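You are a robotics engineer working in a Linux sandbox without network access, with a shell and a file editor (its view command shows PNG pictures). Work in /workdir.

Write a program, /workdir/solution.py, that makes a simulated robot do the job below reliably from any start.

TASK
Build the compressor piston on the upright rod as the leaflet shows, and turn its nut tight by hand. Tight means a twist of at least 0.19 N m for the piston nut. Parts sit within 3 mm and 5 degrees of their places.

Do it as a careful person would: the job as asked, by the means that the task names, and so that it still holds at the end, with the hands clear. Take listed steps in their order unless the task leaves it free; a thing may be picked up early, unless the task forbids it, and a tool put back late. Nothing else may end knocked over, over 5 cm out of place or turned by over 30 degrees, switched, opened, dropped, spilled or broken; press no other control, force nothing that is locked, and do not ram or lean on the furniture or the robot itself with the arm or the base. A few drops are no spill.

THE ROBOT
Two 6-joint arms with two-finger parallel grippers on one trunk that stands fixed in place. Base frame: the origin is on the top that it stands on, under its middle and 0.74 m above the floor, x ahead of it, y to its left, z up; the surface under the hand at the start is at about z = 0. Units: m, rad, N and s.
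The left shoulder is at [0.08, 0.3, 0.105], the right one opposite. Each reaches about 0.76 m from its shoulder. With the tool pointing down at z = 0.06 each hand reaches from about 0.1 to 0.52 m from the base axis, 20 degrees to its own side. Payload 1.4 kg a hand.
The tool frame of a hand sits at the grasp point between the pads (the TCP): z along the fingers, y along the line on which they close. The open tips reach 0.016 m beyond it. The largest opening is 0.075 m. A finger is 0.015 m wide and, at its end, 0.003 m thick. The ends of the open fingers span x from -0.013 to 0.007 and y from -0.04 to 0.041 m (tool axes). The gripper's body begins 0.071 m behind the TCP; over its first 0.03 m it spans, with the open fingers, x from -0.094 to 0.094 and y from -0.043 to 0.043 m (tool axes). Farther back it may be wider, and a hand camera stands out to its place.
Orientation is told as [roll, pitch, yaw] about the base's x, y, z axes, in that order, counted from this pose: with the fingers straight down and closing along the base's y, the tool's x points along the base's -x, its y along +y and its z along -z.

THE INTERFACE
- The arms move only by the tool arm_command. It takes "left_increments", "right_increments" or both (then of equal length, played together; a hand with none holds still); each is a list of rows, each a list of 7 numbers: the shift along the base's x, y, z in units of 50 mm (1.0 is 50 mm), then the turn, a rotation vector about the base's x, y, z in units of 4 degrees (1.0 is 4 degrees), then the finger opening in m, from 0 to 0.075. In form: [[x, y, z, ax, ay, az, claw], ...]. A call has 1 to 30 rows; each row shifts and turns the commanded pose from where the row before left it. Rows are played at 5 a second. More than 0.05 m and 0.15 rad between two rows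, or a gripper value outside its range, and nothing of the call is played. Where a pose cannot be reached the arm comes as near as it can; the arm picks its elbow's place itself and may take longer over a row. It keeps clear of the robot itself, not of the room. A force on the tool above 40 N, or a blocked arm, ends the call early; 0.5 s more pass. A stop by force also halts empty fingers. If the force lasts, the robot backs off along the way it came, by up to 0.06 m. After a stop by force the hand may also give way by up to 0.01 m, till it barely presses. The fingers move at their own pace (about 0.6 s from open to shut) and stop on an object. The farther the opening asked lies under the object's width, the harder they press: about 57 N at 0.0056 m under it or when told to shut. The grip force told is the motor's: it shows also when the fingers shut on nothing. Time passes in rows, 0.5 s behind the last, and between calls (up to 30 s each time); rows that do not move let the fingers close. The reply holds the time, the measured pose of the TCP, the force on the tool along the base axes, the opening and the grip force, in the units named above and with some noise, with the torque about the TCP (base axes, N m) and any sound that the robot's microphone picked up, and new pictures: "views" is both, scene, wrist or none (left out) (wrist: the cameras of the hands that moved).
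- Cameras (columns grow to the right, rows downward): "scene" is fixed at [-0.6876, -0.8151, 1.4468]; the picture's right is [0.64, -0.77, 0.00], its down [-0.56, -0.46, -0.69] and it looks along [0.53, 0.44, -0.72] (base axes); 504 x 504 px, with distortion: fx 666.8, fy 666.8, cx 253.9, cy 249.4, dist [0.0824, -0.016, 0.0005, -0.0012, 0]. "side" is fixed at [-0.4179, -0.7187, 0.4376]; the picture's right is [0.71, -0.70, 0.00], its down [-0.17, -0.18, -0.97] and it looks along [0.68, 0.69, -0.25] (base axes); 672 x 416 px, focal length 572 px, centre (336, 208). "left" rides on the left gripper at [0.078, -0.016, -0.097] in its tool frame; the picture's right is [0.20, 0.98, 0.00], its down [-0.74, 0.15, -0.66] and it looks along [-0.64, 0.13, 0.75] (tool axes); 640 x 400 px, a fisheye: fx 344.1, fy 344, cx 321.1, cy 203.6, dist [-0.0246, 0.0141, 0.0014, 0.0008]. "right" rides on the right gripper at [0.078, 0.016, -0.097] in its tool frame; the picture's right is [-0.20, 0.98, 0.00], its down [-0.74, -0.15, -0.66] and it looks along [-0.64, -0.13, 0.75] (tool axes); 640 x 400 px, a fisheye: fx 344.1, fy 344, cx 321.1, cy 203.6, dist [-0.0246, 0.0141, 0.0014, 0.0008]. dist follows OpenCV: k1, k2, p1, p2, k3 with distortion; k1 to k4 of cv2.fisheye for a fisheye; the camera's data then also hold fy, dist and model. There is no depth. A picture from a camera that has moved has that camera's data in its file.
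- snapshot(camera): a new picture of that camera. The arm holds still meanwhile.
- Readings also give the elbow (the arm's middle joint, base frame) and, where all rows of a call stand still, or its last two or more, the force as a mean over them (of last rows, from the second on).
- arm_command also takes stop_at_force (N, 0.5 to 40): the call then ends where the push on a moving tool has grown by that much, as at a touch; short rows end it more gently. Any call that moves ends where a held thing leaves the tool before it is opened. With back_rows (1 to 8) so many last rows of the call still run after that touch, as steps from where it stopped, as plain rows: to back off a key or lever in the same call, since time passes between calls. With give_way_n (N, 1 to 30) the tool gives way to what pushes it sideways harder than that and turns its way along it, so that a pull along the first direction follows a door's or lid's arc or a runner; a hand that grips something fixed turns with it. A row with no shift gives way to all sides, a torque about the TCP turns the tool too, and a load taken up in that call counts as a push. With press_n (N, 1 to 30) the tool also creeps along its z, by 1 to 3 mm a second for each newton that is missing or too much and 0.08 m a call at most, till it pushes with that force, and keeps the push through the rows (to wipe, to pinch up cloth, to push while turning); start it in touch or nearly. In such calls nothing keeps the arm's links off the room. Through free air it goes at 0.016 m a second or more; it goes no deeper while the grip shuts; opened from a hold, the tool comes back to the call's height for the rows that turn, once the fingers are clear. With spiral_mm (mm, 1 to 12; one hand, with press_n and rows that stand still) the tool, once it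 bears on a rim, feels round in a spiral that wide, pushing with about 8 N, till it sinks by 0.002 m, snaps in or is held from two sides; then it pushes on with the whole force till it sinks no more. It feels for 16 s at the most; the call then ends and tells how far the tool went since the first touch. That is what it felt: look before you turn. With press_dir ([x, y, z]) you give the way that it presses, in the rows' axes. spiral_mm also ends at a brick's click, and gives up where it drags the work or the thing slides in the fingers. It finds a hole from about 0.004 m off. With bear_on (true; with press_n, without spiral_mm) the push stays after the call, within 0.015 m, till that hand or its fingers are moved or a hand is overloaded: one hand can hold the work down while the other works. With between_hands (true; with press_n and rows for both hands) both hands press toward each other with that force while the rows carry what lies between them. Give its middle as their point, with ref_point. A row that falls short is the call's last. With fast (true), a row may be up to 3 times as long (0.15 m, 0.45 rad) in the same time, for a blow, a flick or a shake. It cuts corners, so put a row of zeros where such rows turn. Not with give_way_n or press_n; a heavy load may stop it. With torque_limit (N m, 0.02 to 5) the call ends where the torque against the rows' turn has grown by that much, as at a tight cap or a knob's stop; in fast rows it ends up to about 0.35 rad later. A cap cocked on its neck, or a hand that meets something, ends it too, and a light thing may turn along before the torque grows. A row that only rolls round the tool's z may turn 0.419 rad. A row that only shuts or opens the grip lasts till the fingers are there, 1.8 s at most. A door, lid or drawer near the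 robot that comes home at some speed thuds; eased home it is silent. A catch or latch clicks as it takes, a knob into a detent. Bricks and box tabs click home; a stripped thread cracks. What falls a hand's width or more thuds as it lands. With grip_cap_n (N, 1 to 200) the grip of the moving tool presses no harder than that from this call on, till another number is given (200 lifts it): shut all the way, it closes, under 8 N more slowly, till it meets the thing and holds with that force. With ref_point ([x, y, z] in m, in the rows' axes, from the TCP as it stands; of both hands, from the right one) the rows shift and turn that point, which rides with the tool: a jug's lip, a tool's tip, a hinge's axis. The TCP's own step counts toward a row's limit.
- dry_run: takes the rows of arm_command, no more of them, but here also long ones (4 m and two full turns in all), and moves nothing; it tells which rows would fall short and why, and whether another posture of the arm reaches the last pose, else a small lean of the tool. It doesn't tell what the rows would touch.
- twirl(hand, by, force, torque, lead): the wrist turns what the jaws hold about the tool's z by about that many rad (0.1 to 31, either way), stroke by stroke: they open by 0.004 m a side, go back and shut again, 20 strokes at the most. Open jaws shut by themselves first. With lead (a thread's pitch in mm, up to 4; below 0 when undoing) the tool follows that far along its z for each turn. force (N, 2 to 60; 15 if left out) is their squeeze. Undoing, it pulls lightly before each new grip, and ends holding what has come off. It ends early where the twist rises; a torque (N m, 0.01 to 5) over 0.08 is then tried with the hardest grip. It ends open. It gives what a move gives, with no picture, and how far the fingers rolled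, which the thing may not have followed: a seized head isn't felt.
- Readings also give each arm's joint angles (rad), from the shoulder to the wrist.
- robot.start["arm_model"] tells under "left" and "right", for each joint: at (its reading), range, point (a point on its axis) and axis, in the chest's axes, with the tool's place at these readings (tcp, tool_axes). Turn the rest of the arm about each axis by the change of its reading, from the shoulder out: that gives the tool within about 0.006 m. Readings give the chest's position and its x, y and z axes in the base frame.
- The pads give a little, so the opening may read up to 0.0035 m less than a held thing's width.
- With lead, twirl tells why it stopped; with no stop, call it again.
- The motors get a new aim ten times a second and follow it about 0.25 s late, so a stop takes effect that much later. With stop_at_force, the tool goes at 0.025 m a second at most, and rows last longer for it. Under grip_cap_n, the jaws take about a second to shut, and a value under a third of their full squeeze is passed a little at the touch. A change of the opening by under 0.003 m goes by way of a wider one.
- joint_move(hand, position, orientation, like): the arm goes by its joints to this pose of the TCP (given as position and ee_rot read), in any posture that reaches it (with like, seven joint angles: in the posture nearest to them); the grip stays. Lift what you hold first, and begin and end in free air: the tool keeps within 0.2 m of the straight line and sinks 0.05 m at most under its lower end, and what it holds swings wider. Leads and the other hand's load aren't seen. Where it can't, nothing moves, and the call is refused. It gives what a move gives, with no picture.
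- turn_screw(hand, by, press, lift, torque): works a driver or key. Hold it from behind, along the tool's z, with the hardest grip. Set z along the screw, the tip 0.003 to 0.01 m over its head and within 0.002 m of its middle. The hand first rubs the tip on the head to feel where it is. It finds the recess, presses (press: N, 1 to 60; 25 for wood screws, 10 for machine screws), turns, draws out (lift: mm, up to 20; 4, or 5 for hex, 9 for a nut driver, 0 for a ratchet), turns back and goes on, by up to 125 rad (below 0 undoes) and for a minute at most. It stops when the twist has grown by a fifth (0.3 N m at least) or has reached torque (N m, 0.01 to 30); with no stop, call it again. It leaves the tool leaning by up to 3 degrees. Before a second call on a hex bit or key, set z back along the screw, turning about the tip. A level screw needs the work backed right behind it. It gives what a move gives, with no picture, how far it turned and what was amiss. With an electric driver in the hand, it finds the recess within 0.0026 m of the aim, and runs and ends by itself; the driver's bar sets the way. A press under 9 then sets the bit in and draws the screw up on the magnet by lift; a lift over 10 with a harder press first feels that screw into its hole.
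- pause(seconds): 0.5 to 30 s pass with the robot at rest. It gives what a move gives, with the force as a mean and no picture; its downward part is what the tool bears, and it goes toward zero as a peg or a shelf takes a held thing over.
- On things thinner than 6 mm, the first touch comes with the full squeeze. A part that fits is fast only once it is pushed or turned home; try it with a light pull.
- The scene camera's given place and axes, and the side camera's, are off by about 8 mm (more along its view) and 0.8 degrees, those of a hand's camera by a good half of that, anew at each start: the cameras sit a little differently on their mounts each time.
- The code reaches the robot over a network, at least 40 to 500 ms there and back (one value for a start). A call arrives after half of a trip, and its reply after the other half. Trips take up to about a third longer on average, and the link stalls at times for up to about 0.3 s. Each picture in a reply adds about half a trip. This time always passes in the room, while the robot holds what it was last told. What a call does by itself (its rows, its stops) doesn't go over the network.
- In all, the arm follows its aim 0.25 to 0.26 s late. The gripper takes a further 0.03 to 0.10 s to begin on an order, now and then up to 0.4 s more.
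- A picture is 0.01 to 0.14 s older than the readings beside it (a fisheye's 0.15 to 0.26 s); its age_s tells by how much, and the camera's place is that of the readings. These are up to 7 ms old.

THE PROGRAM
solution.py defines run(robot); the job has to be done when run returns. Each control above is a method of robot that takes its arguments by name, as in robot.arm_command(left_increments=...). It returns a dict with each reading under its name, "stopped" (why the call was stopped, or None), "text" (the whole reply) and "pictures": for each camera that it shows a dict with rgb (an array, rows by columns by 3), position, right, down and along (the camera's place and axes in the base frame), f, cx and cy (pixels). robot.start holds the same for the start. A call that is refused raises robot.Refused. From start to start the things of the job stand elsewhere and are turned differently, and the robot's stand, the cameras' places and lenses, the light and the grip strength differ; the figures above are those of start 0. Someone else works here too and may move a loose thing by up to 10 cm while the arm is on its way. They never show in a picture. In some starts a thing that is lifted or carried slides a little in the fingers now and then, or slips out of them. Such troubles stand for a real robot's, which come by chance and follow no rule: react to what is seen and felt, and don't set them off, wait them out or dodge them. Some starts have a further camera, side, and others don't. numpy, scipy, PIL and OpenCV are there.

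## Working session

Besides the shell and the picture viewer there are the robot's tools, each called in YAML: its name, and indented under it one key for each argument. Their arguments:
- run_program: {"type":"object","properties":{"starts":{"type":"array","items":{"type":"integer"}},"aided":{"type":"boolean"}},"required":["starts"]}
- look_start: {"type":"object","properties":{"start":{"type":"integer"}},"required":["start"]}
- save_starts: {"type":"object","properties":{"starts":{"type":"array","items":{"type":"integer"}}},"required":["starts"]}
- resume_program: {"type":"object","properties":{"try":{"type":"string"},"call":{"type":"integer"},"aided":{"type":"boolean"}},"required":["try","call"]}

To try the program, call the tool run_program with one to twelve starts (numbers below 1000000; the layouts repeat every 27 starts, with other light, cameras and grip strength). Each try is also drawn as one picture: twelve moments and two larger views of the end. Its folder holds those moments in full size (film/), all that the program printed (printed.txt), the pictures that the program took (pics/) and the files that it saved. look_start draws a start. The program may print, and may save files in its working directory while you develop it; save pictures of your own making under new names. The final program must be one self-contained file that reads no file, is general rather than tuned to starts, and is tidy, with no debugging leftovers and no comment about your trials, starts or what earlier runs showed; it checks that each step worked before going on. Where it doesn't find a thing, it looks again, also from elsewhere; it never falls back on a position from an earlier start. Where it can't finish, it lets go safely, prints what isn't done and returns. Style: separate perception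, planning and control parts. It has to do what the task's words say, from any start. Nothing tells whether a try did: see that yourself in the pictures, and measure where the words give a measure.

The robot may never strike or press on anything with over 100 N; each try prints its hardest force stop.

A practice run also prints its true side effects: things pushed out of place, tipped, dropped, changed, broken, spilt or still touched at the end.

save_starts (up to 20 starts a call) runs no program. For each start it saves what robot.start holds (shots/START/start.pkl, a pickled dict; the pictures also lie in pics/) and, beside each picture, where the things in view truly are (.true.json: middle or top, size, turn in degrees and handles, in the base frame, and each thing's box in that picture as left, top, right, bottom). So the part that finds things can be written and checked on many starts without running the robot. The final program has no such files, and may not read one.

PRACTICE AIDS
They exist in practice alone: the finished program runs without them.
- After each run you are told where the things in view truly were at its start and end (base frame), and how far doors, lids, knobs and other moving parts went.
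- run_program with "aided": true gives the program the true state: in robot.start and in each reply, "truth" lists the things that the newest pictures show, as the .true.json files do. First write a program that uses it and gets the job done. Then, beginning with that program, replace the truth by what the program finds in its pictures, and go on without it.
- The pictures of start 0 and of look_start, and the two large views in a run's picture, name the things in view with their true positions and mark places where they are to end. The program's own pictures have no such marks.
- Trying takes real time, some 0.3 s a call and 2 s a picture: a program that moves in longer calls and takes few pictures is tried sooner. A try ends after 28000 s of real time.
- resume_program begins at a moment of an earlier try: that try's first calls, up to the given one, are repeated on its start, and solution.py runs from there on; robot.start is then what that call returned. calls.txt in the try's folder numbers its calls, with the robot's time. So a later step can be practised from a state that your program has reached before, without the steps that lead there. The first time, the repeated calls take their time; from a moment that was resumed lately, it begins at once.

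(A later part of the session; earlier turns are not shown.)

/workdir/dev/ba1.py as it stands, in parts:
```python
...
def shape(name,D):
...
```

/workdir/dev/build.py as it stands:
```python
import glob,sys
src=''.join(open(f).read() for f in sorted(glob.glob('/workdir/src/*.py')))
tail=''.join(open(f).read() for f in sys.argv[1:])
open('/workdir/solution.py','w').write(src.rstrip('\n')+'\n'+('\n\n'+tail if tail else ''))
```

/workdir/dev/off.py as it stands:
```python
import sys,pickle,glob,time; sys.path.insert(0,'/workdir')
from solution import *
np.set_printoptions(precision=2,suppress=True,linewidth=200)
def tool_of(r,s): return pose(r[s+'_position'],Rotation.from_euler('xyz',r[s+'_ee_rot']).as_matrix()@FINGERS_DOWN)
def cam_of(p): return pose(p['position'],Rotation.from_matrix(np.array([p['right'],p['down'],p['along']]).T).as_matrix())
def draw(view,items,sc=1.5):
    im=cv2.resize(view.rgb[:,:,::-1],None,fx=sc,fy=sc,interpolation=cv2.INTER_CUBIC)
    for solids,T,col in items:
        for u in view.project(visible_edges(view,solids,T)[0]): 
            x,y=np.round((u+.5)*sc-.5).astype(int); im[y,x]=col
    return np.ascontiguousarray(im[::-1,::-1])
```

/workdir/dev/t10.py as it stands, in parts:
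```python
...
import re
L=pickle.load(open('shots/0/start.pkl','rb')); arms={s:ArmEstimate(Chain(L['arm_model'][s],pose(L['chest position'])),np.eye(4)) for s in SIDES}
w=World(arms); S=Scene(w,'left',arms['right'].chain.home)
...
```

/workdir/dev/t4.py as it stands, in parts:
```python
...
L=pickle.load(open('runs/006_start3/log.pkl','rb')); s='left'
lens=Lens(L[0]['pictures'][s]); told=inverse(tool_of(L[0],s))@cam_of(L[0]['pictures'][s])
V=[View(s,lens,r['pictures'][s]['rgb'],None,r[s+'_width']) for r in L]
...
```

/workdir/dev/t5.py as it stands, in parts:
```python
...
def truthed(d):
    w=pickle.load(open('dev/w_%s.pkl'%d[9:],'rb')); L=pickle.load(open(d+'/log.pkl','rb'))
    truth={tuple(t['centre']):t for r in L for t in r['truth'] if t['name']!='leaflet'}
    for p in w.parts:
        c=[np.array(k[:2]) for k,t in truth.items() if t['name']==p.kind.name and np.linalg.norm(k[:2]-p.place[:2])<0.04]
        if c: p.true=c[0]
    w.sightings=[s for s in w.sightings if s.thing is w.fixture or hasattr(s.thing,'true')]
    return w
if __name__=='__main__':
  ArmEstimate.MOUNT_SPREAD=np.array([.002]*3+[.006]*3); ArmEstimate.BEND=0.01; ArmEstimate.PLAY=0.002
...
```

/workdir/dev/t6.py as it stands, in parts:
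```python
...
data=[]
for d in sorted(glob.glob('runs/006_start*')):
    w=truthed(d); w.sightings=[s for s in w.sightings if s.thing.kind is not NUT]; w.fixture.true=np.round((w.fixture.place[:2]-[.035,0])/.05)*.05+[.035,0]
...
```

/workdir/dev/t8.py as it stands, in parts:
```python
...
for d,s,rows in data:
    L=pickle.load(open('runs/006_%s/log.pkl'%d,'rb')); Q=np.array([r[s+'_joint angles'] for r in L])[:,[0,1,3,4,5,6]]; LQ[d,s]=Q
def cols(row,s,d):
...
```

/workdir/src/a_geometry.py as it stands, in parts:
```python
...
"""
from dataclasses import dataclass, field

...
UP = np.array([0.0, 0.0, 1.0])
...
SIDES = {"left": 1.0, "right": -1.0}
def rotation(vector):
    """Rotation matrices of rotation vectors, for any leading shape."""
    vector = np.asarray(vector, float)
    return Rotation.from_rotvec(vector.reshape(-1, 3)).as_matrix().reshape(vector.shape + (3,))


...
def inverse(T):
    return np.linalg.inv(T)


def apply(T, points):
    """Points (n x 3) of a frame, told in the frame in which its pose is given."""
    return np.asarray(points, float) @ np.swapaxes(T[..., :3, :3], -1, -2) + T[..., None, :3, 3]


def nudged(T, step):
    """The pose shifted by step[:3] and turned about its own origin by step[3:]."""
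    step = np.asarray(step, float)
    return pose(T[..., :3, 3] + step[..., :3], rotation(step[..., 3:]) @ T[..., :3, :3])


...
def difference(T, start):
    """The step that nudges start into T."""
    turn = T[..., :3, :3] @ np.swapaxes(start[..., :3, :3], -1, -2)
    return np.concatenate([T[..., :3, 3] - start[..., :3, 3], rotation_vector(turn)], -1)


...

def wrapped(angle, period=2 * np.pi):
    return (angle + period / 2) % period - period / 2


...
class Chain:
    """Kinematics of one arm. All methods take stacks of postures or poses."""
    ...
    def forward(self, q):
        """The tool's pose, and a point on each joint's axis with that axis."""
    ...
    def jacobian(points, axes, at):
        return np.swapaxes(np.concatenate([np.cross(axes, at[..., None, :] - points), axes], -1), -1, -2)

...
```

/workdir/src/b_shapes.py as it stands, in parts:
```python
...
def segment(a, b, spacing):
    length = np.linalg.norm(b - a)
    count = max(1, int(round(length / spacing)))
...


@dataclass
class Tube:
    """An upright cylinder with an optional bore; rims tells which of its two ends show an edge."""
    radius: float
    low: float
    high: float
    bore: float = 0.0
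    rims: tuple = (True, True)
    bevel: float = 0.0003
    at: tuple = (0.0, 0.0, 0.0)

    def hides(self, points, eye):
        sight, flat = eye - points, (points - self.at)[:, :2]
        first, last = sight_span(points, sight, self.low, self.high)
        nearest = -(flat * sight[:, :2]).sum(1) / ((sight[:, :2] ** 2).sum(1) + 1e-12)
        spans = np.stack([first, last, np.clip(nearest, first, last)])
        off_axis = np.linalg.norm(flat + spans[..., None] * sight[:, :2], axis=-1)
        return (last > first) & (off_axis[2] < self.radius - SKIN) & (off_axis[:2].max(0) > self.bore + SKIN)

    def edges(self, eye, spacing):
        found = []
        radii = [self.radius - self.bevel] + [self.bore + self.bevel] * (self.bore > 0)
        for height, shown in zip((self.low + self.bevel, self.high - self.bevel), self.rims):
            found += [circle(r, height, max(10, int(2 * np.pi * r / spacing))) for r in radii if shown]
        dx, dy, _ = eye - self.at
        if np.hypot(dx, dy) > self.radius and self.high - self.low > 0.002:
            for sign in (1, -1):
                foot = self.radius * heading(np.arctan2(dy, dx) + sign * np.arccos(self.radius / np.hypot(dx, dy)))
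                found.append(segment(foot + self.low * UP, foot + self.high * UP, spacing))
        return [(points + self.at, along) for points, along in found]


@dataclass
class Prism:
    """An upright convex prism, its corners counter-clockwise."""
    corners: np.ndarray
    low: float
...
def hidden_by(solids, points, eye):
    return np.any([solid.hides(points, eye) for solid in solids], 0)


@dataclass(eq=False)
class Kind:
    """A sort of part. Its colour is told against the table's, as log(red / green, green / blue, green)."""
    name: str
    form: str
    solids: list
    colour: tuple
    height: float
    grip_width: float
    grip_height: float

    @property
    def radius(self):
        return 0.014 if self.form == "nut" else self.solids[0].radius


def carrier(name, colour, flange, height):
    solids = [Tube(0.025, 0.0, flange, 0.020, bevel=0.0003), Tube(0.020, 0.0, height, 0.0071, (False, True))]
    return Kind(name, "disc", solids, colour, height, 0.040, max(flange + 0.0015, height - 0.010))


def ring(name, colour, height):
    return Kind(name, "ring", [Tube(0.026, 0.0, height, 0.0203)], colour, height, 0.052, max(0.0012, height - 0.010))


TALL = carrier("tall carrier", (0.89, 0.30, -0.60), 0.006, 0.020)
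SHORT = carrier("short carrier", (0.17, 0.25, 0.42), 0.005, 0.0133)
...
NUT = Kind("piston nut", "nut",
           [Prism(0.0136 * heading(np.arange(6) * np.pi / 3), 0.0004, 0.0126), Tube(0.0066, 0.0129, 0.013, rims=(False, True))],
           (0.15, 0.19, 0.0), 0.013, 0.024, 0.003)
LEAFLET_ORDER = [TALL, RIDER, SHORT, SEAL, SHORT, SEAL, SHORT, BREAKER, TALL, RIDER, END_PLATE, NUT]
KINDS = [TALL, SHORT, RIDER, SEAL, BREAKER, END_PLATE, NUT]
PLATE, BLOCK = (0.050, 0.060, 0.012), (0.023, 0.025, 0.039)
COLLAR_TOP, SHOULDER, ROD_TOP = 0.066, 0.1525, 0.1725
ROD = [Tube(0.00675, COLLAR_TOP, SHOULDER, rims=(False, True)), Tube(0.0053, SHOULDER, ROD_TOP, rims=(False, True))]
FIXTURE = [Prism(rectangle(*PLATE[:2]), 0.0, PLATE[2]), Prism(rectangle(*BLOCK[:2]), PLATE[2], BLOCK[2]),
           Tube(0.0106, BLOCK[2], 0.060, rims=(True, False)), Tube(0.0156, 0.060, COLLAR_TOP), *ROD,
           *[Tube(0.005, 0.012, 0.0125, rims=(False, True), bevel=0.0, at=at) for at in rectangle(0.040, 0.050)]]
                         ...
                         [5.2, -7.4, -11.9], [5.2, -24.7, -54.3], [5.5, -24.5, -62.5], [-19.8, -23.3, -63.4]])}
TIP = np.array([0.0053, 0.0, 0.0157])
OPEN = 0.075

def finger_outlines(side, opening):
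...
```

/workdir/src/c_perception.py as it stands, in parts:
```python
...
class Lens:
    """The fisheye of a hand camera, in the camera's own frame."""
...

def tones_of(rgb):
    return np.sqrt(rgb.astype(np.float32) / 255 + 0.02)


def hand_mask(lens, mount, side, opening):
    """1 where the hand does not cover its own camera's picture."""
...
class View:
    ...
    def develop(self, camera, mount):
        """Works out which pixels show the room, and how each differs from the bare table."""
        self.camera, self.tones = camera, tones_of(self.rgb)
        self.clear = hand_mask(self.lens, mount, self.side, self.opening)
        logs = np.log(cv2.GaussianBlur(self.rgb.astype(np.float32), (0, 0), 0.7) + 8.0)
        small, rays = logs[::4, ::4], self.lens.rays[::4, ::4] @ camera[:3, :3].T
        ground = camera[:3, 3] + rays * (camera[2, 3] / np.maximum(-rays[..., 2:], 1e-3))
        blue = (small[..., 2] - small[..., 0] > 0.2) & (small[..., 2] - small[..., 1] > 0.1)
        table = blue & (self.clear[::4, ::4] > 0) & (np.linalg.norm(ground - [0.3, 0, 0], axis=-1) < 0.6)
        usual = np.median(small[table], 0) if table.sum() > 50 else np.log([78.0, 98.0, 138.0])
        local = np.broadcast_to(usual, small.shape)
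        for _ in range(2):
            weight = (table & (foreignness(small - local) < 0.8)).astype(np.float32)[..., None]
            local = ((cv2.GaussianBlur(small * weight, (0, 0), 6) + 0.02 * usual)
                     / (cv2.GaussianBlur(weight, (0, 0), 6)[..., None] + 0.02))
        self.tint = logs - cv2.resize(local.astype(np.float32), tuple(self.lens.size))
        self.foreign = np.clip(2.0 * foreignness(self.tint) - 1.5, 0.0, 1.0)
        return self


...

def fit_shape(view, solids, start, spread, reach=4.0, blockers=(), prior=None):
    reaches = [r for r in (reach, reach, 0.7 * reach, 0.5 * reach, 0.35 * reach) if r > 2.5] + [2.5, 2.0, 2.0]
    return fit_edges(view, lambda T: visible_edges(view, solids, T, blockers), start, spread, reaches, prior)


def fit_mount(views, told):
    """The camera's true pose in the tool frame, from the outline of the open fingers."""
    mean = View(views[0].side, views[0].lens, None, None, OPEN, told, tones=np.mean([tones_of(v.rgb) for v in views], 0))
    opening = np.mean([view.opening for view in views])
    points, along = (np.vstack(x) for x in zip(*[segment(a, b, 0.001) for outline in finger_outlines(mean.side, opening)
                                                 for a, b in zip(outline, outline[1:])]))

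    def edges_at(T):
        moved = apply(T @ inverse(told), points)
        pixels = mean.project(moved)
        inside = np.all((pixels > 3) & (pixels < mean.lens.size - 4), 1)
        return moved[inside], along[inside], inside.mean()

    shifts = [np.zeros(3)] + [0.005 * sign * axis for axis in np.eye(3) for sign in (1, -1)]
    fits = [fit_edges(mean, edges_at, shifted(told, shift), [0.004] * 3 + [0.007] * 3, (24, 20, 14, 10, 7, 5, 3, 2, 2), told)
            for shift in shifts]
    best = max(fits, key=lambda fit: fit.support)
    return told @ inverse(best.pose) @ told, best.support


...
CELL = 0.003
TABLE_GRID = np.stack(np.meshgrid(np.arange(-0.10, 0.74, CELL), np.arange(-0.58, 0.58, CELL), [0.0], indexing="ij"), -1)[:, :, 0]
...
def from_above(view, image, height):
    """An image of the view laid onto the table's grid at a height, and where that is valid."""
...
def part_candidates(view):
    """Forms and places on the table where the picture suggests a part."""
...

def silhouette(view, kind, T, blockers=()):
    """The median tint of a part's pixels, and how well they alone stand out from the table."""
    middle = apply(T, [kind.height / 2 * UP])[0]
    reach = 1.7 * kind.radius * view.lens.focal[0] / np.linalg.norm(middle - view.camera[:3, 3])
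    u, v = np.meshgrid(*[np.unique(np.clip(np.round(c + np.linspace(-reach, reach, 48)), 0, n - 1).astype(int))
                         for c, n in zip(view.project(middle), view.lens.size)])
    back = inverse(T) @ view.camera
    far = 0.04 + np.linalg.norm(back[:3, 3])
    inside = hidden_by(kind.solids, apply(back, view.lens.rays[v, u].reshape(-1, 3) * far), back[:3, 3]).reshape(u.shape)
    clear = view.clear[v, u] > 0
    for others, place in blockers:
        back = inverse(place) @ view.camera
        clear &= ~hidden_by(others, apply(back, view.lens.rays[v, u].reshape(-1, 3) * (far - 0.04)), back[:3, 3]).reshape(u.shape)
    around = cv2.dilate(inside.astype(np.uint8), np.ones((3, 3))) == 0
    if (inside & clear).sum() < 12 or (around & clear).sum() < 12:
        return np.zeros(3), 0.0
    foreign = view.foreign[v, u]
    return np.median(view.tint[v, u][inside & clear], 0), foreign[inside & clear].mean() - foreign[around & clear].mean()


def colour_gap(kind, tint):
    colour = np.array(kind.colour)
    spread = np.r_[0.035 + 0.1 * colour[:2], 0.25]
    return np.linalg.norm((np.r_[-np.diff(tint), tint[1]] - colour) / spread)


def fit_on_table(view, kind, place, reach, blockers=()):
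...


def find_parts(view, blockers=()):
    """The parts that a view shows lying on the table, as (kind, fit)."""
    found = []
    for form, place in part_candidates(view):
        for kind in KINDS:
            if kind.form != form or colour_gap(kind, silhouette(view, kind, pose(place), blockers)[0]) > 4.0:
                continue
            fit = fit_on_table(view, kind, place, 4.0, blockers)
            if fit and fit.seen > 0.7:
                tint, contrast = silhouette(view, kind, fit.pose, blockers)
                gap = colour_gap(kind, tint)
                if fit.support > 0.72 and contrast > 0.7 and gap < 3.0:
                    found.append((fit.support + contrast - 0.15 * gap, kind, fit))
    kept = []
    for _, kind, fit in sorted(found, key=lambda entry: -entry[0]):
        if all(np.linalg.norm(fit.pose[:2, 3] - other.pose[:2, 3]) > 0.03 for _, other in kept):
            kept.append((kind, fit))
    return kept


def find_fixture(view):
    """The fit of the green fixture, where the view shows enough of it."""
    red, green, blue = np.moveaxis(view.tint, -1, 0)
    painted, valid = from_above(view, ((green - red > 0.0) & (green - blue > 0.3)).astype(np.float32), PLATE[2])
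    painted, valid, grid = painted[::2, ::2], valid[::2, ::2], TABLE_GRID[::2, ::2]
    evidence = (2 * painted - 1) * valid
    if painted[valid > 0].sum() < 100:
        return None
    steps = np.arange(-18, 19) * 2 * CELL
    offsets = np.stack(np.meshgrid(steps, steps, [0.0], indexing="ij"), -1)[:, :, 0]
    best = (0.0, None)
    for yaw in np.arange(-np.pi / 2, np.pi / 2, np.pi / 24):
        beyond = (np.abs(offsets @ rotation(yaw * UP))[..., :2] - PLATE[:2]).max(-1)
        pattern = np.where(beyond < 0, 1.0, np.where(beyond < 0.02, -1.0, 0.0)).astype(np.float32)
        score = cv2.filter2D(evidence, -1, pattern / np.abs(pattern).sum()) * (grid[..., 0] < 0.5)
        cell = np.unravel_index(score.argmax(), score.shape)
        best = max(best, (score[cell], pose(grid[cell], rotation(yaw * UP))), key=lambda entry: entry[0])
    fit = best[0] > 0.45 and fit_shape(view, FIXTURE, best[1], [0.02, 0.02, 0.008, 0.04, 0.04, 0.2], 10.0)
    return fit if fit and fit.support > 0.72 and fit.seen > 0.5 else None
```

View /workdir/dev/t.png

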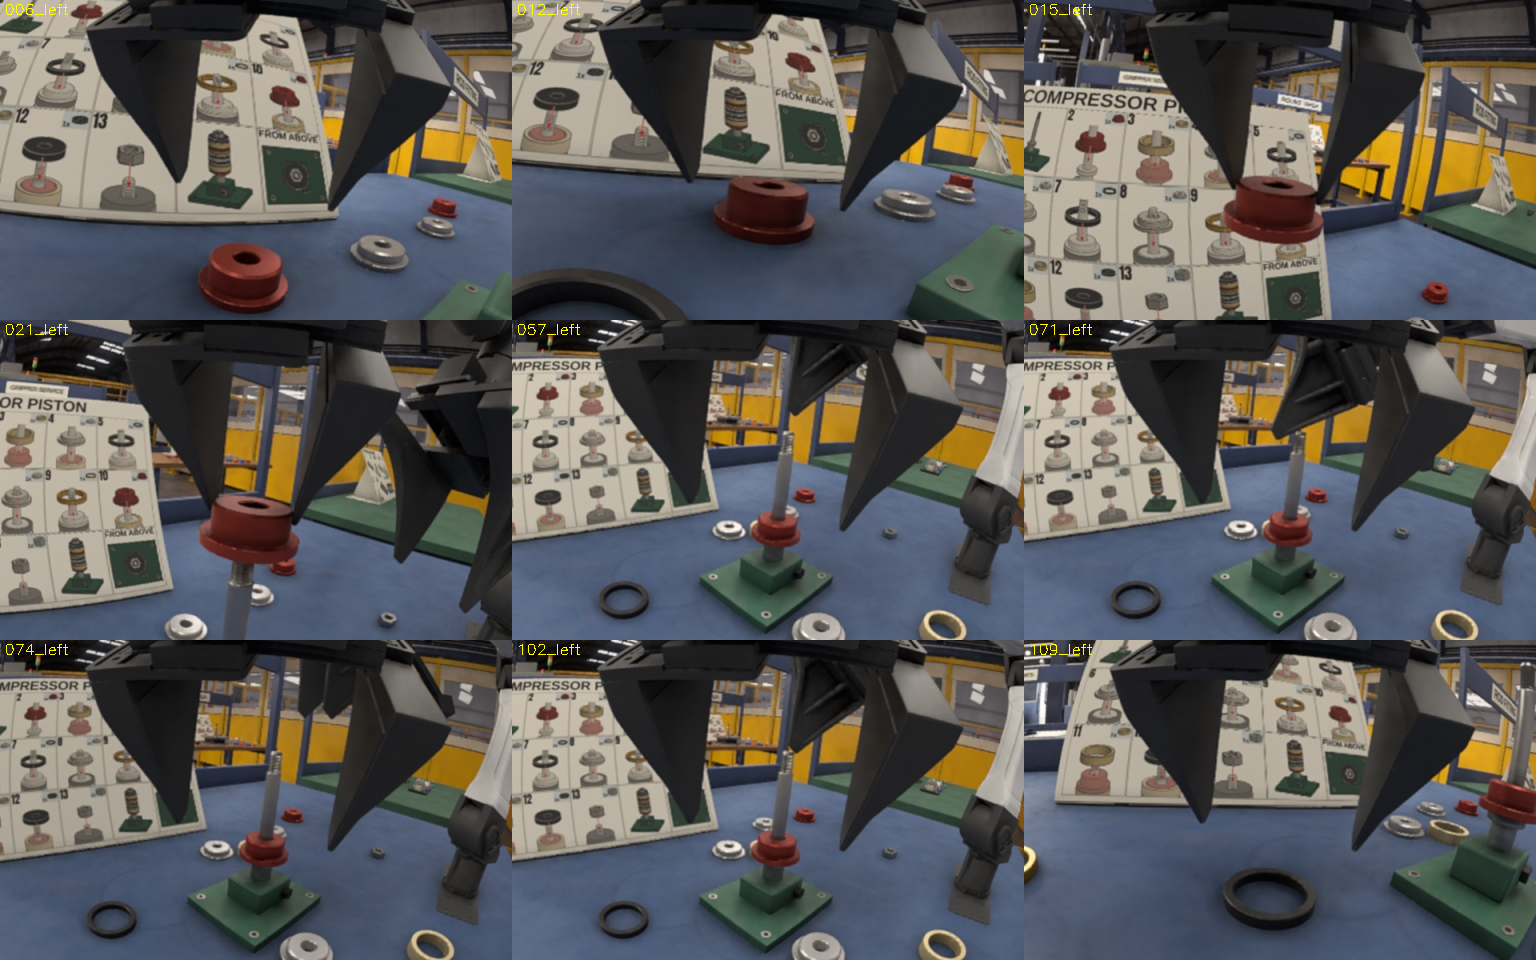

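```bash
cd /workdir && python - <<'E'
import re
p='src/c_perception.py'; s=open(p).read()
old=s[s.index('@dataclass(eq=False)\nclass View:'):s.index('        logs = np.log(cv2.GaussianBlur')]
new='''@dataclass(eq=False)
class Station:
    """Where a picture was taken: the arm's posture and the best guess of the camera's pose."""
    side: str
    joints: np.ndarray
    camera: np.ndarray = None


class View:
    """A hand camera's picture, with the pixels that show the room and how each differs from the bare table."""

    def __init__(self, station, lens, rgb, opening):
        self.station, self.lens, self.rgb, self.opening = station, lens, rgb, opening
        self.tones = np.sqrt(rgb.astype(np.float32) / 255 + 0.02)
        self.clear = self.tint = self.foreign = None

    @property
    def camera(self):
        return self.station.camera

    def project(self, points):
        return self.lens.project((points - self.camera[:3, 3]) @ self.camera[:3, :3])

    def develop(self, mount):
        camera, self.clear = self.camera, hand_mask(self.lens, mount, self.station.side, self.opening)
'''
s=s.replace(old,new)
s=s.replace('''def tones_of(rgb):
    return np.sqrt(rgb.astype(np.float32) / 255 + 0.02)


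''','')
s=s.replace('''    mean = View(views[0].side, views[0].lens, None, None, OPEN, told, tones=np.mean([tones_of(v.rgb) for v in views], 0))
    opening = np.mean([view.opening for view in views])
    points, along = (np.vstack(x) for x in zip(*[segment(a, b, 0.001) for outline in finger_outlines(mean.side, opening)
''','''    side, opening = views[0].station.side, np.mean([view.opening for view in views])
    mean = View(Station(side, None, told), views[0].lens, views[0].rgb, opening)
    mean.tones = np.mean([view.tones for view in views], 0)
    points, along = (np.vstack(x) for x in zip(*[segment(a, b, 0.001) for outline in finger_outlines(side, opening)
''')
old=s[s.index('def silhouette('):s.index('def colour_gap')]
new='''@dataclass
class Silhouette:
    """How a part's expected pixels look: their tint, and the foreign share of them and of their surroundings."""
    tint: np.ndarray
    inside: float
    around: float

    @property
    def contrast(self):
        return self.inside - self.around


def silhouette(view, kind, T, blockers=()):
    middle = apply(T, [kind.height / 2 * UP])[0]
    distance = np.linalg.norm(middle - view.camera[:3, 3])
    reach = 1.7 * kind.radius * view.lens.focal[0] / distance
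    u, v = np.meshgrid(*[np.unique(np.clip(np.round(c + np.linspace(-reach, reach, 48)), 0, n - 1).astype(int))
                         for c, n in zip(view.project(middle), view.lens.size)])

    def covered_by(solids, place, depth):
        back = inverse(place) @ view.camera
        return hidden_by(solids, apply(back, view.lens.rays[v, u].reshape(-1, 3) * depth), back[:3, 3]).reshape(u.shape)

    inside, clear = covered_by(kind.solids, T, distance + 0.04), view.clear[v, u] > 0
    for others, place in blockers:
        clear &= ~covered_by(others, place, distance)
    around = clear & (cv2.dilate(inside.astype(np.uint8), np.ones((3, 3))) == 0)
    inside &= clear
    if inside.sum() < 12 or around.sum() < 12:
        return Silhouette(np.zeros(3), 0.5, 0.5)
    foreign = view.foreign[v, u]
    own = inside & (foreign >= np.median(foreign[inside]))
    return Silhouette(np.median(view.tint[v, u][own], 0), foreign[inside].mean(), foreign[around].mean())


'''
s=s.replace(old,new)
old=s[s.index('def find_parts('):s.index('def find_fixture')]
new='''def find_parts(view, blockers=(), known=()):
    """The parts that a view shows lying on the table, as (kind, fit), besides those at known places."""
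    found = []
    for form, place in part_candidates(view):
        if any(np.linalg.norm(place - other) < 0.03 for other in known):
            continue
        for kind in KINDS:
            if kind.form != form or colour_gap(kind, silhouette(view, kind, pose(place), blockers).tint) > 4.0:
                continue
            fit = fit_on_table(view, kind, place, pixels_across(view, place, 0.003), blockers)
            if fit and fit.seen > 0.7:
                outline = silhouette(view, kind, fit.pose, blockers)
                gap = colour_gap(kind, outline.tint)
                if fit.support > 0.72 and outline.contrast > 0.7 and gap < 3.0:
                    found.append((fit.support + outline.contrast - 0.15 * gap, kind, fit))
    kept = []
    for _, kind, fit in sorted(found, key=lambda entry: -entry[0]):
        if all(np.linalg.norm(fit.pose[:2, 3] - other.pose[:2, 3]) > 0.03 for _, other in kept):
            kept.append((kind, fit))
    return kept


'''
s=s.replace(old,new)
s=s.replace('''def fit_shape(''','''def pixels_across(view, place, length):
    return max(4.0, length * view.lens.focal[0] / np.linalg.norm(place - view.camera[:3, 3]))


def fit_shape(''')
s+='''

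def fit_held(view, kind, expected):
    """The fit of the part between the fingers, which may have slid or swivelled from its expected pose."""
    spread = [0.003] * 3 + [0.1] * 3
    first = fit_shape(view, kind.solids, expected, spread, 5.0)
    if first and first.support > 0.75:
        return first
    closing = view.camera[:3, 0]
    ahead = np.cross(UP, closing)
    steps = [np.r_[0.003 * along * ahead - 0.003 * down * UP, 0.15 * swivel * closing]
             for along in (-1, 0, 1) for down in (0, 1) for swivel in (-2, -1, 0, 1, 2)]
    fits = [first] + [fit_shape(view, kind.solids, nudged(expected, step), spread, 6.0) for step in steps]
    return max(filter(None, fits), key=lambda fit: fit.support, default=None)
'''
open(p,'w').write(s)

p='src/b_shapes.py'; s=open(p).read()
s=s.replace('''@dataclass(eq=False)
class Kind:''','''def lifted(solids, height):
    return [replace(solid, low=solid.low + height, high=solid.high + height) for solid in solids]


@dataclass(eq=False)
class Kind:''')
s=s.replace("TIP = np.array([0.0053, 0.0, 0.0157])\n","TIP, FAR_TIP = np.array([0.0053, 0.0, 0.0157]), np.array([-0.008, 0.0, 0.0157])\n")
s=s.replace("COLLAR_TOP, SHOULDER, ROD_TOP = 0.066, 0.1525, 0.1725","COLLAR_TOP, SHOULDER, ROD_TOP, PITCH = 0.066, 0.1525, 0.1725, 0.00175")
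open(p,'w').write(s)
p='src/a_geometry.py'; s=open(p).read()
s=s.replace("from dataclasses import dataclass, field","from dataclasses import dataclass, replace")
s=s.replace('''def wrapped(''','''def spin_of(T):
    return np.arctan2(T[1, 0], T[0, 0])


def wrapped(''')
open(p,'w').write(s)
E
cat > src/d_estimation.py <<'E'


# =============================================================================================
# Estimation
# =============================================================================================

@dataclass(eq=False)
class Thing:
    """Something that stands on the table: a part, or the fixture (kind None)."""
    kind: Kind
    place: np.ndarray
    yaw: float = 0.0

    @classmethod
    def at(cls, kind, T):
        return cls(kind, T[:3, 3] * [1, 1, 0], spin_of(T))

    @property
    def pose(self):
        return pose(self.place, rotation(self.yaw * UP))


@dataclass(eq=False)
class Sighting:
    """A fit of a thing, kept in the frame of the camera that saw it."""
    station: Station
    thing: Thing
    seen_as: np.ndarray
    rows: np.ndarray
    rest: np.ndarray

    @classmethod
    def of(cls, view, thing, fit):
        rows, rest = fit.rows @ np.kron(np.eye(2), view.camera[:3, :3]), fit.rest
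        if thing.kind is NUT:
            spin = fit.rows[:, 3:] @ fit.pose[:3, 2]
            apart = np.eye(6) - np.outer(spin, spin) / (spin @ spin + 1e-9)
            rows, rest = apart @ rows, apart @ rest
        return cls(view.station, thing, inverse(view.camera) @ fit.pose, rows, rest)

    def misfit(self):
        """The weighed error of the present estimate, and how it changes with a step of the thing."""
        camera, is_round = self.station.camera, self.thing.kind is not None
        seen, expected = camera @ self.seen_as, self.thing.pose
        turn = np.cross(seen[:3, 2], UP) if is_round else wrapped(difference(expected, seen)[3:], np.pi)
        rows = self.rows @ np.kron(np.eye(2), camera[:3, :3].T)
        return rows @ np.r_[expected[:3, 3] - seen[:3, 3], turn] - self.rest, rows * [1, 1, 1, 1, 1, not is_round]


class ArmEstimate:
    """What is known of one arm's errors: its stand, its camera's mount, and true minus read joint angles.

    The joint errors are a smooth random function of the posture, pinned down at each station,
    plus some play, which is taken to last while the arm stays near its latest station.
    """
    SPREAD = np.array([0.0007] * 3 + [0.002] * 3 + [0.007] * 3 + [0.015, 0.015, 0.002])
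    OFFSET, BEND, BEND_RANGE, LOCAL, LOCAL_RANGE, PLAY = 0.03, 0.005, 1.2, 0.0012, 0.25, 0.0015

    def __init__(self, chain, mount):
        self.chain, self.fitted_mount = chain, mount
        self.rigid = np.zeros(12)
        self.stations, self.errors, self.weights = [], np.zeros((0, 6)), np.zeros((0, 6))

    @property
    def mount(self):
        return nudged(self.fitted_mount, self.rigid[:6])

    @property
    def stand(self):
        return nudged(pose(self.chain.base), self.rigid[6:]) @ pose(-self.chain.base)

    @property
    def postures(self):
        return np.reshape([station.joints for station in self.stations], (-1, 6))

    def likeness(self, q):
        squares = ((q[..., None, :] - self.postures) ** 2).sum(-1)
        return (self.OFFSET ** 2 + self.BEND ** 2 * np.exp(-0.5 * squares / self.BEND_RANGE ** 2)
                + self.LOCAL ** 2 * np.exp(-0.5 * squares / self.LOCAL_RANGE ** 2))

    def precision(self):
        return np.linalg.inv(self.likeness(self.postures) + self.PLAY ** 2 * np.eye(len(self.stations)))

    def error(self, q):
        lasting = np.exp(-0.5 * ((q[..., None, :] - self.postures[-1:]) ** 2).sum(-1) / self.LOCAL_RANGE ** 2)
        return self.likeness(q) @ self.weights + self.PLAY ** 2 * lasting @ self.weights[-1:]

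    def linkage(self, true_joints):
        """The true pose of the tool, with the joints' points and axes."""
        tool, points, axes = self.chain.forward(true_joints)
        return self.stand @ tool, apply(self.stand, points), axes @ self.stand[:3, :3].T

    def true_tool(self, q):
        return self.linkage(q + self.error(q))[0]

    def solve(self, tool, q=None):
        """The joint readings that put the tool truly at a pose, and their room within the limits."""
        true_joints, room = self.chain.solve(inverse(self.stand) @ tool, q)
        q = true_joints - self.error(true_joints - self.error(true_joints))
        return q, np.where(room > -1.0, self.chain.room(q), -1.0)

    def locate(self, view):
        view.station.camera = self.true_tool(view.station.joints) @ self.mount
        return view.develop(self.mount)

    def add(self, station):
        self.errors = np.vstack([self.errors, self.error(station.joints)])
        self.stations.append(station)
        self.weights = self.precision() @ self.errors

    def place_cameras(self):
        """Sets the camera's pose at every station, and gives the linkage at each."""
        self.weights = self.precision() @ self.errors
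        linkages = dict(zip(self.stations, zip(*self.linkage(self.postures + self.errors))))
        for station, (tool, _, _) in linkages.items():
            station.camera = tool @ self.mount
        return linkages


def lever(axes, arm):
    """How a step given in these axes moves a pose that lies an arm's length from its centre."""
    effect = np.kron(np.eye(2), axes)
    effect[:3, 3:] = np.cross(axes.T, arm).T
    return effect


def adjust(arms, sightings, rounds):
    """Robust least squares: moves the things and the arms' errors till they agree with all sightings."""
    things = list(dict.fromkeys(sighting.thing for sighting in sightings))
    sizes = [(thing, 3) for thing in things]
    for arm in arms.values():
        sizes += [(arm, 12)] + [(station, 6) for station in arm.stations]
    ends = np.cumsum([size for _, size in sizes])
    slots = {key: np.arange(end - size, end) for (key, size), end in zip(sizes, ends)}
    for remaining in range(rounds, 0, -1):
        H, g = np.eye(ends[-1]), np.zeros(ends[-1])
        linkage = {}
        for arm in arms.values():
            linkage.update(arm.place_cameras())
            own = slots[arm][-1] + 1 + np.arange(arm.errors.size)
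            H[np.ix_(own, own)] += np.kron(arm.precision(), np.eye(6))
            g[own] -= arm.weights.ravel()
            H[slots[arm], slots[arm]] += arm.SPREAD ** -2
            g[slots[arm]] -= arm.rigid / arm.SPREAD ** 2
        for sighting in sightings:
            station, place = sighting.station, sighting.thing.place
            (tool, points, axes), arm = linkage[station], arms[station.side]
            error, rows = sighting.misfit()
            moves = [lever(tool[:3, :3], place - station.camera[:3, 3]), lever(np.eye(3), place - arm.chain.base),
                     Chain.jacobian(points, axes, place)]
            J = np.hstack([rows[:, [0, 1, 5]], -rows @ np.hstack(moves)])
            used = np.r_[slots[sighting.thing], slots[arm], slots[station]]
            weight = 1.0 / (1.0 + error @ error / (30.0 * 6 ** (remaining - 1)))
            H[np.ix_(used, used)] += weight * J.T @ J
            g[used] -= weight * J.T @ error
        step = np.linalg.solve(H, g)
        for thing in things:
            thing.place = thing.place + np.r_[step[slots[thing][:2]], 0.0]
            thing.yaw += step[slots[thing][2]]
        for arm in arms.values():
            arm.rigid += step[slots[arm]]
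            arm.errors += np.reshape([step[slots[station]] for station in arm.stations], (-1, 6))
    for arm in arms.values():
        arm.place_cameras()


class World:
    """All that is known: the arms, the fixture with its stack, the loose parts and the free table."""
    LEAFLET_FROM = 0.49

    def __init__(self, arms):
        self.arms, self.sightings = arms, []
        self.fixture, self.parts, self.stack = None, [], []
        self.bare = np.zeros(TABLE_GRID.shape[:2], bool)

    @property
    def stack_top(self):
        return max([COLLAR_TOP] + [lift + kind.height for kind, lift in self.stack])

    def seat_of(self, kind):
        """The height at which the next part comes to rest: a ring goes on the last carrier's flange."""
        if kind.form == "ring":
            last, lift = self.stack[-1]
            return lift + last.solids[0].high
        return self.stack_top

    def mouth_of(self, kind):
        """The height at which the next part first has to find its way."""
        return self.stack_top if kind.form == "ring" else ROD_TOP

    def built(self):
        return FIXTURE + [solid for kind, lift in self.stack for solid in lifted(kind.solids, lift)]

    def loose(self, kind):
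        return [part for part in self.parts if part.kind is kind]

    def missing(self):
        needed = LEAFLET_ORDER[len(self.stack):]
        return [kind for kind in KINDS if len(self.loose(kind)) < needed.count(kind)]

    def leaflet_distance(self):
        """For each cell of the table, how far it is from the wide unseen area where the leaflet stands."""
        unseen = (~self.bare & (TABLE_GRID[..., 0] > self.LEAFLET_FROM)).astype(np.uint8)
        wide = cv2.morphologyEx(unseen, cv2.MORPH_OPEN, cv2.getStructuringElement(cv2.MORPH_ELLIPSE, (25, 25)))
        return cv2.distanceTransform(1 - wide, cv2.DIST_L2, 5) * CELL

    def blockers(self, view, thing=None):
        """The known shapes that may stand between a camera and a thing."""
        shapes = [(self.built(), self.fixture.pose)] if self.fixture and thing is not self.fixture else []
        if thing is not None:
            sight = thing.place - view.camera[:3, 3]
            shapes += [(part.kind.solids, part.pose) for part in self.parts
                       if (part.place - thing.place) @ sight < 0 and np.linalg.norm(part.place - thing.place) < 0.15]
        return shapes

    def fit_fixture(self, view, blockers=()):
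        middle = self.fixture.place + min(view.camera[2, 3], 0.15) * UP
        fit = fit_shape(view, self.built(), self.fixture.pose, [0.003] * 3 + [0.008] * 3,
                        pixels_across(view, middle, 0.0025), self.blockers(view, self.fixture) + list(blockers))
        return fit if fit and fit.support > 0.55 else None

    def fit_part(self, view, part, blockers=()):
        offset = inverse(view.camera)[:3] @ np.r_[part.place, 1.0]
        if np.linalg.norm(offset) > 0.45 or offset[2] < 0.4 * np.linalg.norm(offset):
            return None
        blockers = self.blockers(view, part) + list(blockers)
        fit = fit_shape(view, part.kind.solids, part.pose, [0.004] * 3 + [0.01, 0.01, 0.1],
                        pixels_across(view, part.place, 0.003), blockers)
        if not fit or fit.support < 0.7 or fit.seen < 0.6:
            return None
        outline = silhouette(view, part.kind, fit.pose, blockers)
        return fit if outline.inside > 0.65 and outline.contrast > 0.3 and colour_gap(part.kind, outline.tint) < 4.0 else None

    def sight_known(self, view, blockers=()):
        """Fits each known thing where the view should show it. Gives the things that were found."""
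        fits = {part: self.fit_part(view, part, blockers) for part in self.parts}
        if self.fixture:
            fits[self.fixture] = self.fit_fixture(view, blockers)
        fits = {thing: fit for thing, fit in fits.items() if fit}
        for thing, fit in fits.items():
            self.sightings.append(Sighting.of(view, thing, fit))
            if thing.kind is NUT:
                thing.yaw = spin_of(fit.pose)
        return list(fits)

    def note_bare_table(self, view):
        foreign, valid = from_above(view, view.foreign, 0.0)
        self.bare |= cv2.erode(((foreign < 0.3) & (valid > 0)).astype(np.uint8), np.ones((3, 3))) > 0

    def discover(self, views):
        """Finds the fixture and the parts in the first views, calibrating the arms on the way."""
        fresh = []
        for view in views:
            arm = self.arms[view.station.side]
            arm.add(arm.locate(view).station)
            fit = find_fixture(view)
            if fit:
                self.fixture = self.fixture or Thing.at(None, fit.pose)
                self.sightings.append(Sighting.of(view, self.fixture, fit))
            fresh += [Sighting.of(view, Thing.at(kind, fit.pose), fit) for kind, fit in find_parts(view)]
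        self.sightings += fresh
        adjust(self.arms, self.sightings, 5)
        for sighting in sorted(fresh, key=lambda s: np.linalg.norm(s.seen_as[:3, 3])):
            same = [part for part in self.loose(sighting.thing.kind) if np.linalg.norm(part.place - sighting.thing.place) < 0.035]
            if same:
                sighting.thing = same[0]
            else:
                self.parts.append(sighting.thing)
        adjust(self.arms, self.sightings, 4)
        self.sightings = []
        found = [thing for view in views for thing in self.sight_known(view)]
        ranked, self.parts = sorted(self.parts, key=lambda part: -found.count(part)), []
        for part in ranked:
            if part in found and all(np.linalg.norm(part.place - other.place) > 0.03 for other in self.parts):
                self.parts.append(part)
        self.sightings = [sighting for sighting in self.sightings if sighting.thing in self.parts + [self.fixture]]
        adjust(self.arms, self.sightings, 3)
        for view in views:
            self.note_bare_table(view)

    def take_in(self, view, blockers=()):
        """Learns from a located view: known things, new or moved parts, and parts that are gone."""
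        self.arms[view.station.side].add(view.station)
        fit = None if self.fixture else find_fixture(view)
        self.fixture = Thing.at(None, fit.pose) if fit else self.fixture
        found = self.sight_known(view, blockers)
        adjust(self.arms, self.sightings, 2)
        fresh = find_parts(view, self.blockers(view) + list(blockers), [thing.place for thing in found])
        for kind, fit in fresh:
            part = Thing.at(kind, fit.pose)
            self.parts = [other for other in self.parts if np.linalg.norm(other.place - part.place) > 0.03] + [part]
            self.sightings.append(Sighting.of(view, part, fit))
            found.append(part)
        if fresh:
            adjust(self.arms, self.sightings, 2)
        self.parts = [part for part in self.parts if part in found
                      or silhouette(view, part.kind, part.pose, self.blockers(view, part) + list(blockers)).inside > 0.2]
        self.note_bare_table(view)
        return found
E
cat > dev/t3.py <<'E'
from off import *
def load(d,n=None):
    L=pickle.load(open(d+'/log.pkl','rb'))[:n]; arms={}; views=[]
    for s in SIDES:
        lens=Lens(L[0]['pictures'][s]); told=inverse(tool_of(L[0],s))@cam_of(L[0]['pictures'][s]); ch=Chain(L[0]['arm_model'][s],pose(L[0]['chest position']))
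        V=[View(Station(s,ch.solve(tool_of(r,s),np.array(r[s+'_joint angles'])[ch.used])[0]),lens,r['pictures'][s]['rgb'],r[s+'_width']) for r in L]
        mount,sup=fit_mount(V,told); arms[s]=ArmEstimate(ch,mount)
        views+=V
    return L,World(arms),views
def report(d,L,w):
    truth={tuple(t['centre']):t for r in L for t in r['truth'] if t['name']!='leaflet'}
    TP=np.array([k[:2] for k in truth]); TN=[t['name'] for t in truth.values()]; XY=[];E=[];bad=[];cnt=np.zeros(len(TP),int)
    for p in w.parts:
        e=np.linalg.norm(TP-p.place[:2],axis=1); j=e.argmin(); n=sum(s.thing is p for s in w.sightings)
        if e[j]<0.03 and TN[j]==p.kind.name: E.append(p.place[:2]-TP[j]); cnt[j]+=n; XY.append(TP[j])
        else: bad.append((p.kind.name,p.place[:2],n))
    E=np.array(E)*1000; XY=np.array(XY); XY-=XY.mean(0); tq=XY[:,::-1]*[-1,1]; sc=(E*XY).sum()/(XY**2).sum(); E=E-tq*(E*tq).sum()/(tq**2).sum(); chi=np.array([(s.misfit()[0]**2).sum() for s in w.sightings])
    print(d[9:],'sc %.1f'%sc,cnt,'sd',E.std(0),'fix',sum(s.thing is w.fixture for s in w.sightings),'chi',np.percentile(chi,[50,90]),bad,[(TN[j],TP[j]) for j in np.where(cnt==0)[0]])
if __name__=='__main__':
  for d in sorted(glob.glob('runs/006_start*'))[int(sys.argv[1])::2]:
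    t0=time.time(); L,w,views=load(d); w.discover(views); report(d,L,w)
    pickle.dump(w,open('dev/w_%s.pkl'%d[9:],'wb'))
E
mv src/e_planning.py dev/e_planning_old.py; python dev/build.py; export OMP_NUM_THREADS=1; (python dev/t3.py 0 > dev/o0.txt 2>&1 &  python dev/t3.py 1 > dev/o1.txt 2>&1; wait); cat dev/o0.txt dev/o1.txt
```

```text
start0 sc -2.1 [4 3 7 6 5 5 6 6 6 4 3 1] sd [0.81 0.3 ] fix 10 chi [2.63 9.1 ] [] []
start10 sc 0.5 [4 4 3 3 6 4 4 3 3 4 5 4] sd [0.3  0.29] fix 12 chi [1.74 4.8 ] [] []
start12 sc 0.3 [5 6 3 1 5 4 6 5 6 1 6 3] sd [0.53 0.54] fix 10 chi [1.73 5.16] [] []
start17 sc -0.5 [5 7 4 3 2 2 3 7 4 5 3 1] sd [0.51 0.37] fix 12 chi [1.7  5.64] [] []
start3 sc 0.8 [7 2 6 4 5 3 4 2 3 6 3 5] sd [0.49 0.49] fix 12 chi [1.89 5.  ] [] []
start5 sc -0.2 [5 5 6 6 3 3 4 4 6 2 3 7] sd [0.48 0.4 ] fix 12 chi [2.13 5.22] [] []
start1 sc 0.7 [6 2 6 4 3 3 6 0 3 7 0 8] sd [0.41 0.44] fix 10 chi [2.11 5.63] [] [('breaker ring', array([0.47, 0.13])), ('end plate', array([0.14, 0.27]))]
start11 sc -1.3 [5 6 4 2 6 1 7 4 4 6 3 2] sd [0.31 0.55] fix 9 chi [1.98 6.49] [] []
start14 sc -1.6 [4 5 4 2 4 2 4 0 5 4 8 7] sd [0.44 0.47] fix 12 chi [2.34 8.79] [('rider band', array([0.32, 0.33]), 3)] [('breaker ring', array([0.33, 0.33]))]
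start2 sc -0.6 [4 5 6 2 3 3 5 0 6 7 3 6] sd [0.36 0.26] fix 12 chi [2.05 6.13] [('rider band', array([0.51, 0.37]), 1)] [('breaker ring', array([0.53, 0.36]))]
start4 sc 0.2 [5 3 6 3 7 6 4 2 4 7 4 8] sd [0.38 0.33] fix 12 chi [1.91 5.06] [] []
start8 sc 0.2 [4 4 3 3 6 7 7 2 2 4 4 5] sd [0.42 0.32] fix 12 chi [2.12 5.44] [] []
```

```bash
cd /workdir && cat > dev/t11.py <<'E'
from t3 import *
out=[]
for d in sorted(glob.glob('runs/006_start*'))[int(sys.argv[1])::2]:
    L,w,views=load(d); w=pickle.load(open('dev/w_%s.pkl'%d[9:],'rb'))
    for v,st in zip(views,w.arms['left'].stations+w.arms['right'].stations): v.station=st; v.develop(w.arms[st.side].mount)
    tr=[t for t in {tuple(t['centre']):t for r in L for t in r['truth'] if t['name']!='leaflet'}.values()]
    A=np.array([min(tr,key=lambda t:np.linalg.norm(p.place-t['centre']))['centre'][:2]+[1] for p in w.parts]); M=np.linalg.lstsq(A,np.array([p.place for p in w.parts]),rcond=None)[0]
    for i,v in enumerate(views):
        for t in tr:
            k=[k for k in KINDS if k.name==t['name']][0]; P=np.r_[t['centre'][:2],1]@M; o=P-v.camera[:3,3]
            if np.linalg.norm(o)>.5 or o@v.camera[:3,2]<.5*np.linalg.norm(o): continue
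            B=[(FIXTURE[:6],w.fixture.pose)]
            f=fit_on_table(v,k,P,4,B)
            if f and f.seen>.7 and np.linalg.norm(f.pose[:3,3]-P)<.015:
                s=silhouette(v,k,f.pose,B)
                alt={}
                for k2 in KINDS:
                    if k2.form==k.form and k2 is not k:
                        f2=fit_on_table(v,k2,P,4,B)
                        if f2: s2=silhouette(v,k2,f2.pose,B); alt[k2.name]=(f2.support,s2.contrast,s2.tint)
                out.append((k.name,d[9:],i,np.linalg.norm(o),-o[2]/np.linalg.norm(o),f.support,s.inside,s.around,s.tint,alt))
pickle.dump(out,open('dev/col%s.pkl'%sys.argv[1],'wb'))
E
export OMP_NUM_THREADS=1; (python dev/t11.py 0 &  python dev/t11.py 1; wait); cat > dev/st.py <<'E'
from off import *
O=pickle.load(open('dev/col0.pkl','rb'))+pickle.load(open('dev/col1.pkl','rb'))
for k in KINDS:
    o=[x for x in O if x[0]==k.name and x[5]>.7 and x[6]-x[7]>.6]; T=np.array([np.r_[-np.diff(x[8]),x[8][1]] for x in o])
    print(k.name,len(o),len([x for x in O if x[0]==k.name]),k.colour,*np.percentile(T,[3,50,97],axis=0).T,'gap',np.percentile([colour_gap(k,x[8]) for x in o],[50,95,100]))
for x in O:
    if x[0]=='breaker ring' and x[1] in('start14','start2','start1'): print(x[1:3],np.array(x[3:8]),np.r_[-np.diff(x[8]),x[8][1]],np.array(x[9]['rider band'][:2]))
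E
python dev/st.py
```

```text
tall carrier 132 134 (0.89, 0.3, -0.6) [0.76 0.89 0.96] [0.23 0.3  0.34] [-0.82 -0.61 -0.24] gap [0.68 1.76 2.47]
short carrier 204 207 (0.17, 0.25, 0.42) [0.14 0.17 0.2 ] [0.22 0.26 0.28] [0.26 0.41 0.64] gap [0.48 1.   1.37]
rider band 118 118 (0.25, 0.44, 0.3) [0.18 0.25 0.27] [0.39 0.44 0.48] [-0.09  0.12  0.7 ] gap [1.02 1.77 2.36]
sealing ring 92 92 (0.14, 0.2, -0.45) [0.08 0.15 0.18] [0.09 0.21 0.23] [-0.93 -0.46 -0.18] gap [0.94 2.56 3.15]
breaker ring 62 63 (0.35, 0.78, 0.15) [0.2  0.35 0.39] [0.58 0.8  0.88] [-0.13  0.17  0.54] gap [0.74 2.54 3.93]
end plate 48 48 (0.18, 0.23, -0.3) [0.16 0.18 0.2 ] [0.22 0.23 0.25] [-0.51 -0.28  0.02] gap [0.54 1.27 1.35]
piston nut 67 67 (0.15, 0.19, 0.0) [0.14 0.17 0.19] [0.2  0.24 0.26] [-0.06  0.16  0.48] gap [1.25 2.13 2.44]
('start1', 0) [0.3  0.71 0.93 1.   0.03] [0.35 0.88 0.31] [0.49 0.79]
('start1', 1) [0.39 0.64 0.95 1.   0.04] [0.32 0.88 0.27] [0.56 0.82]
('start1', 2) [0.44 0.59 0.98 1.   0.05] [0.37 0.79 0.08] [0.61 0.77]
('start1', 5) [0.44 0.57 0.94 1.   0.18] [0.35 0.81 0.07] [0.54 0.67]
('start1', 6) [0.46 0.65 0.93 1.   0.14] [0.35 0.75 0.06] [0.6  0.72]
('start1', 7) [0.38 0.75 0.92 1.   0.07] [0.35 0.87 0.23] [0.57 0.76]
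('start14', 2) [0.3  0.85 0.96 1.   0.  ] [0.18 0.48 0.54] [0.72 0.94]
('start14', 3) [0.31 0.79 0.93 1.   0.  ] [0.2  0.63 0.43] [0.58 0.9 ]
('start14', 4) [0.34 0.74 0.9  1.   0.  ] [0.25 0.67 0.25] [0.58 0.86]
('start2', 0) [0.29 0.7  0.96 1.   0.  ] [0.36 0.84 0.19] [0.51 0.84]
('start2', 4) [0.49 0.51 0.95 1.   0.01] [ 0.34  0.66 -0.14] [0.57 0.92]
('start2', 7) [0.41 0.69 0.95 1.   0.  ] [0.33 0.79 0.19] [0.75 0.81]
('start2', 8) [0.24 0.48 0.5  0.63 0.05] [ 0.26  0.6  -0.57] [0.8  0.72]
```

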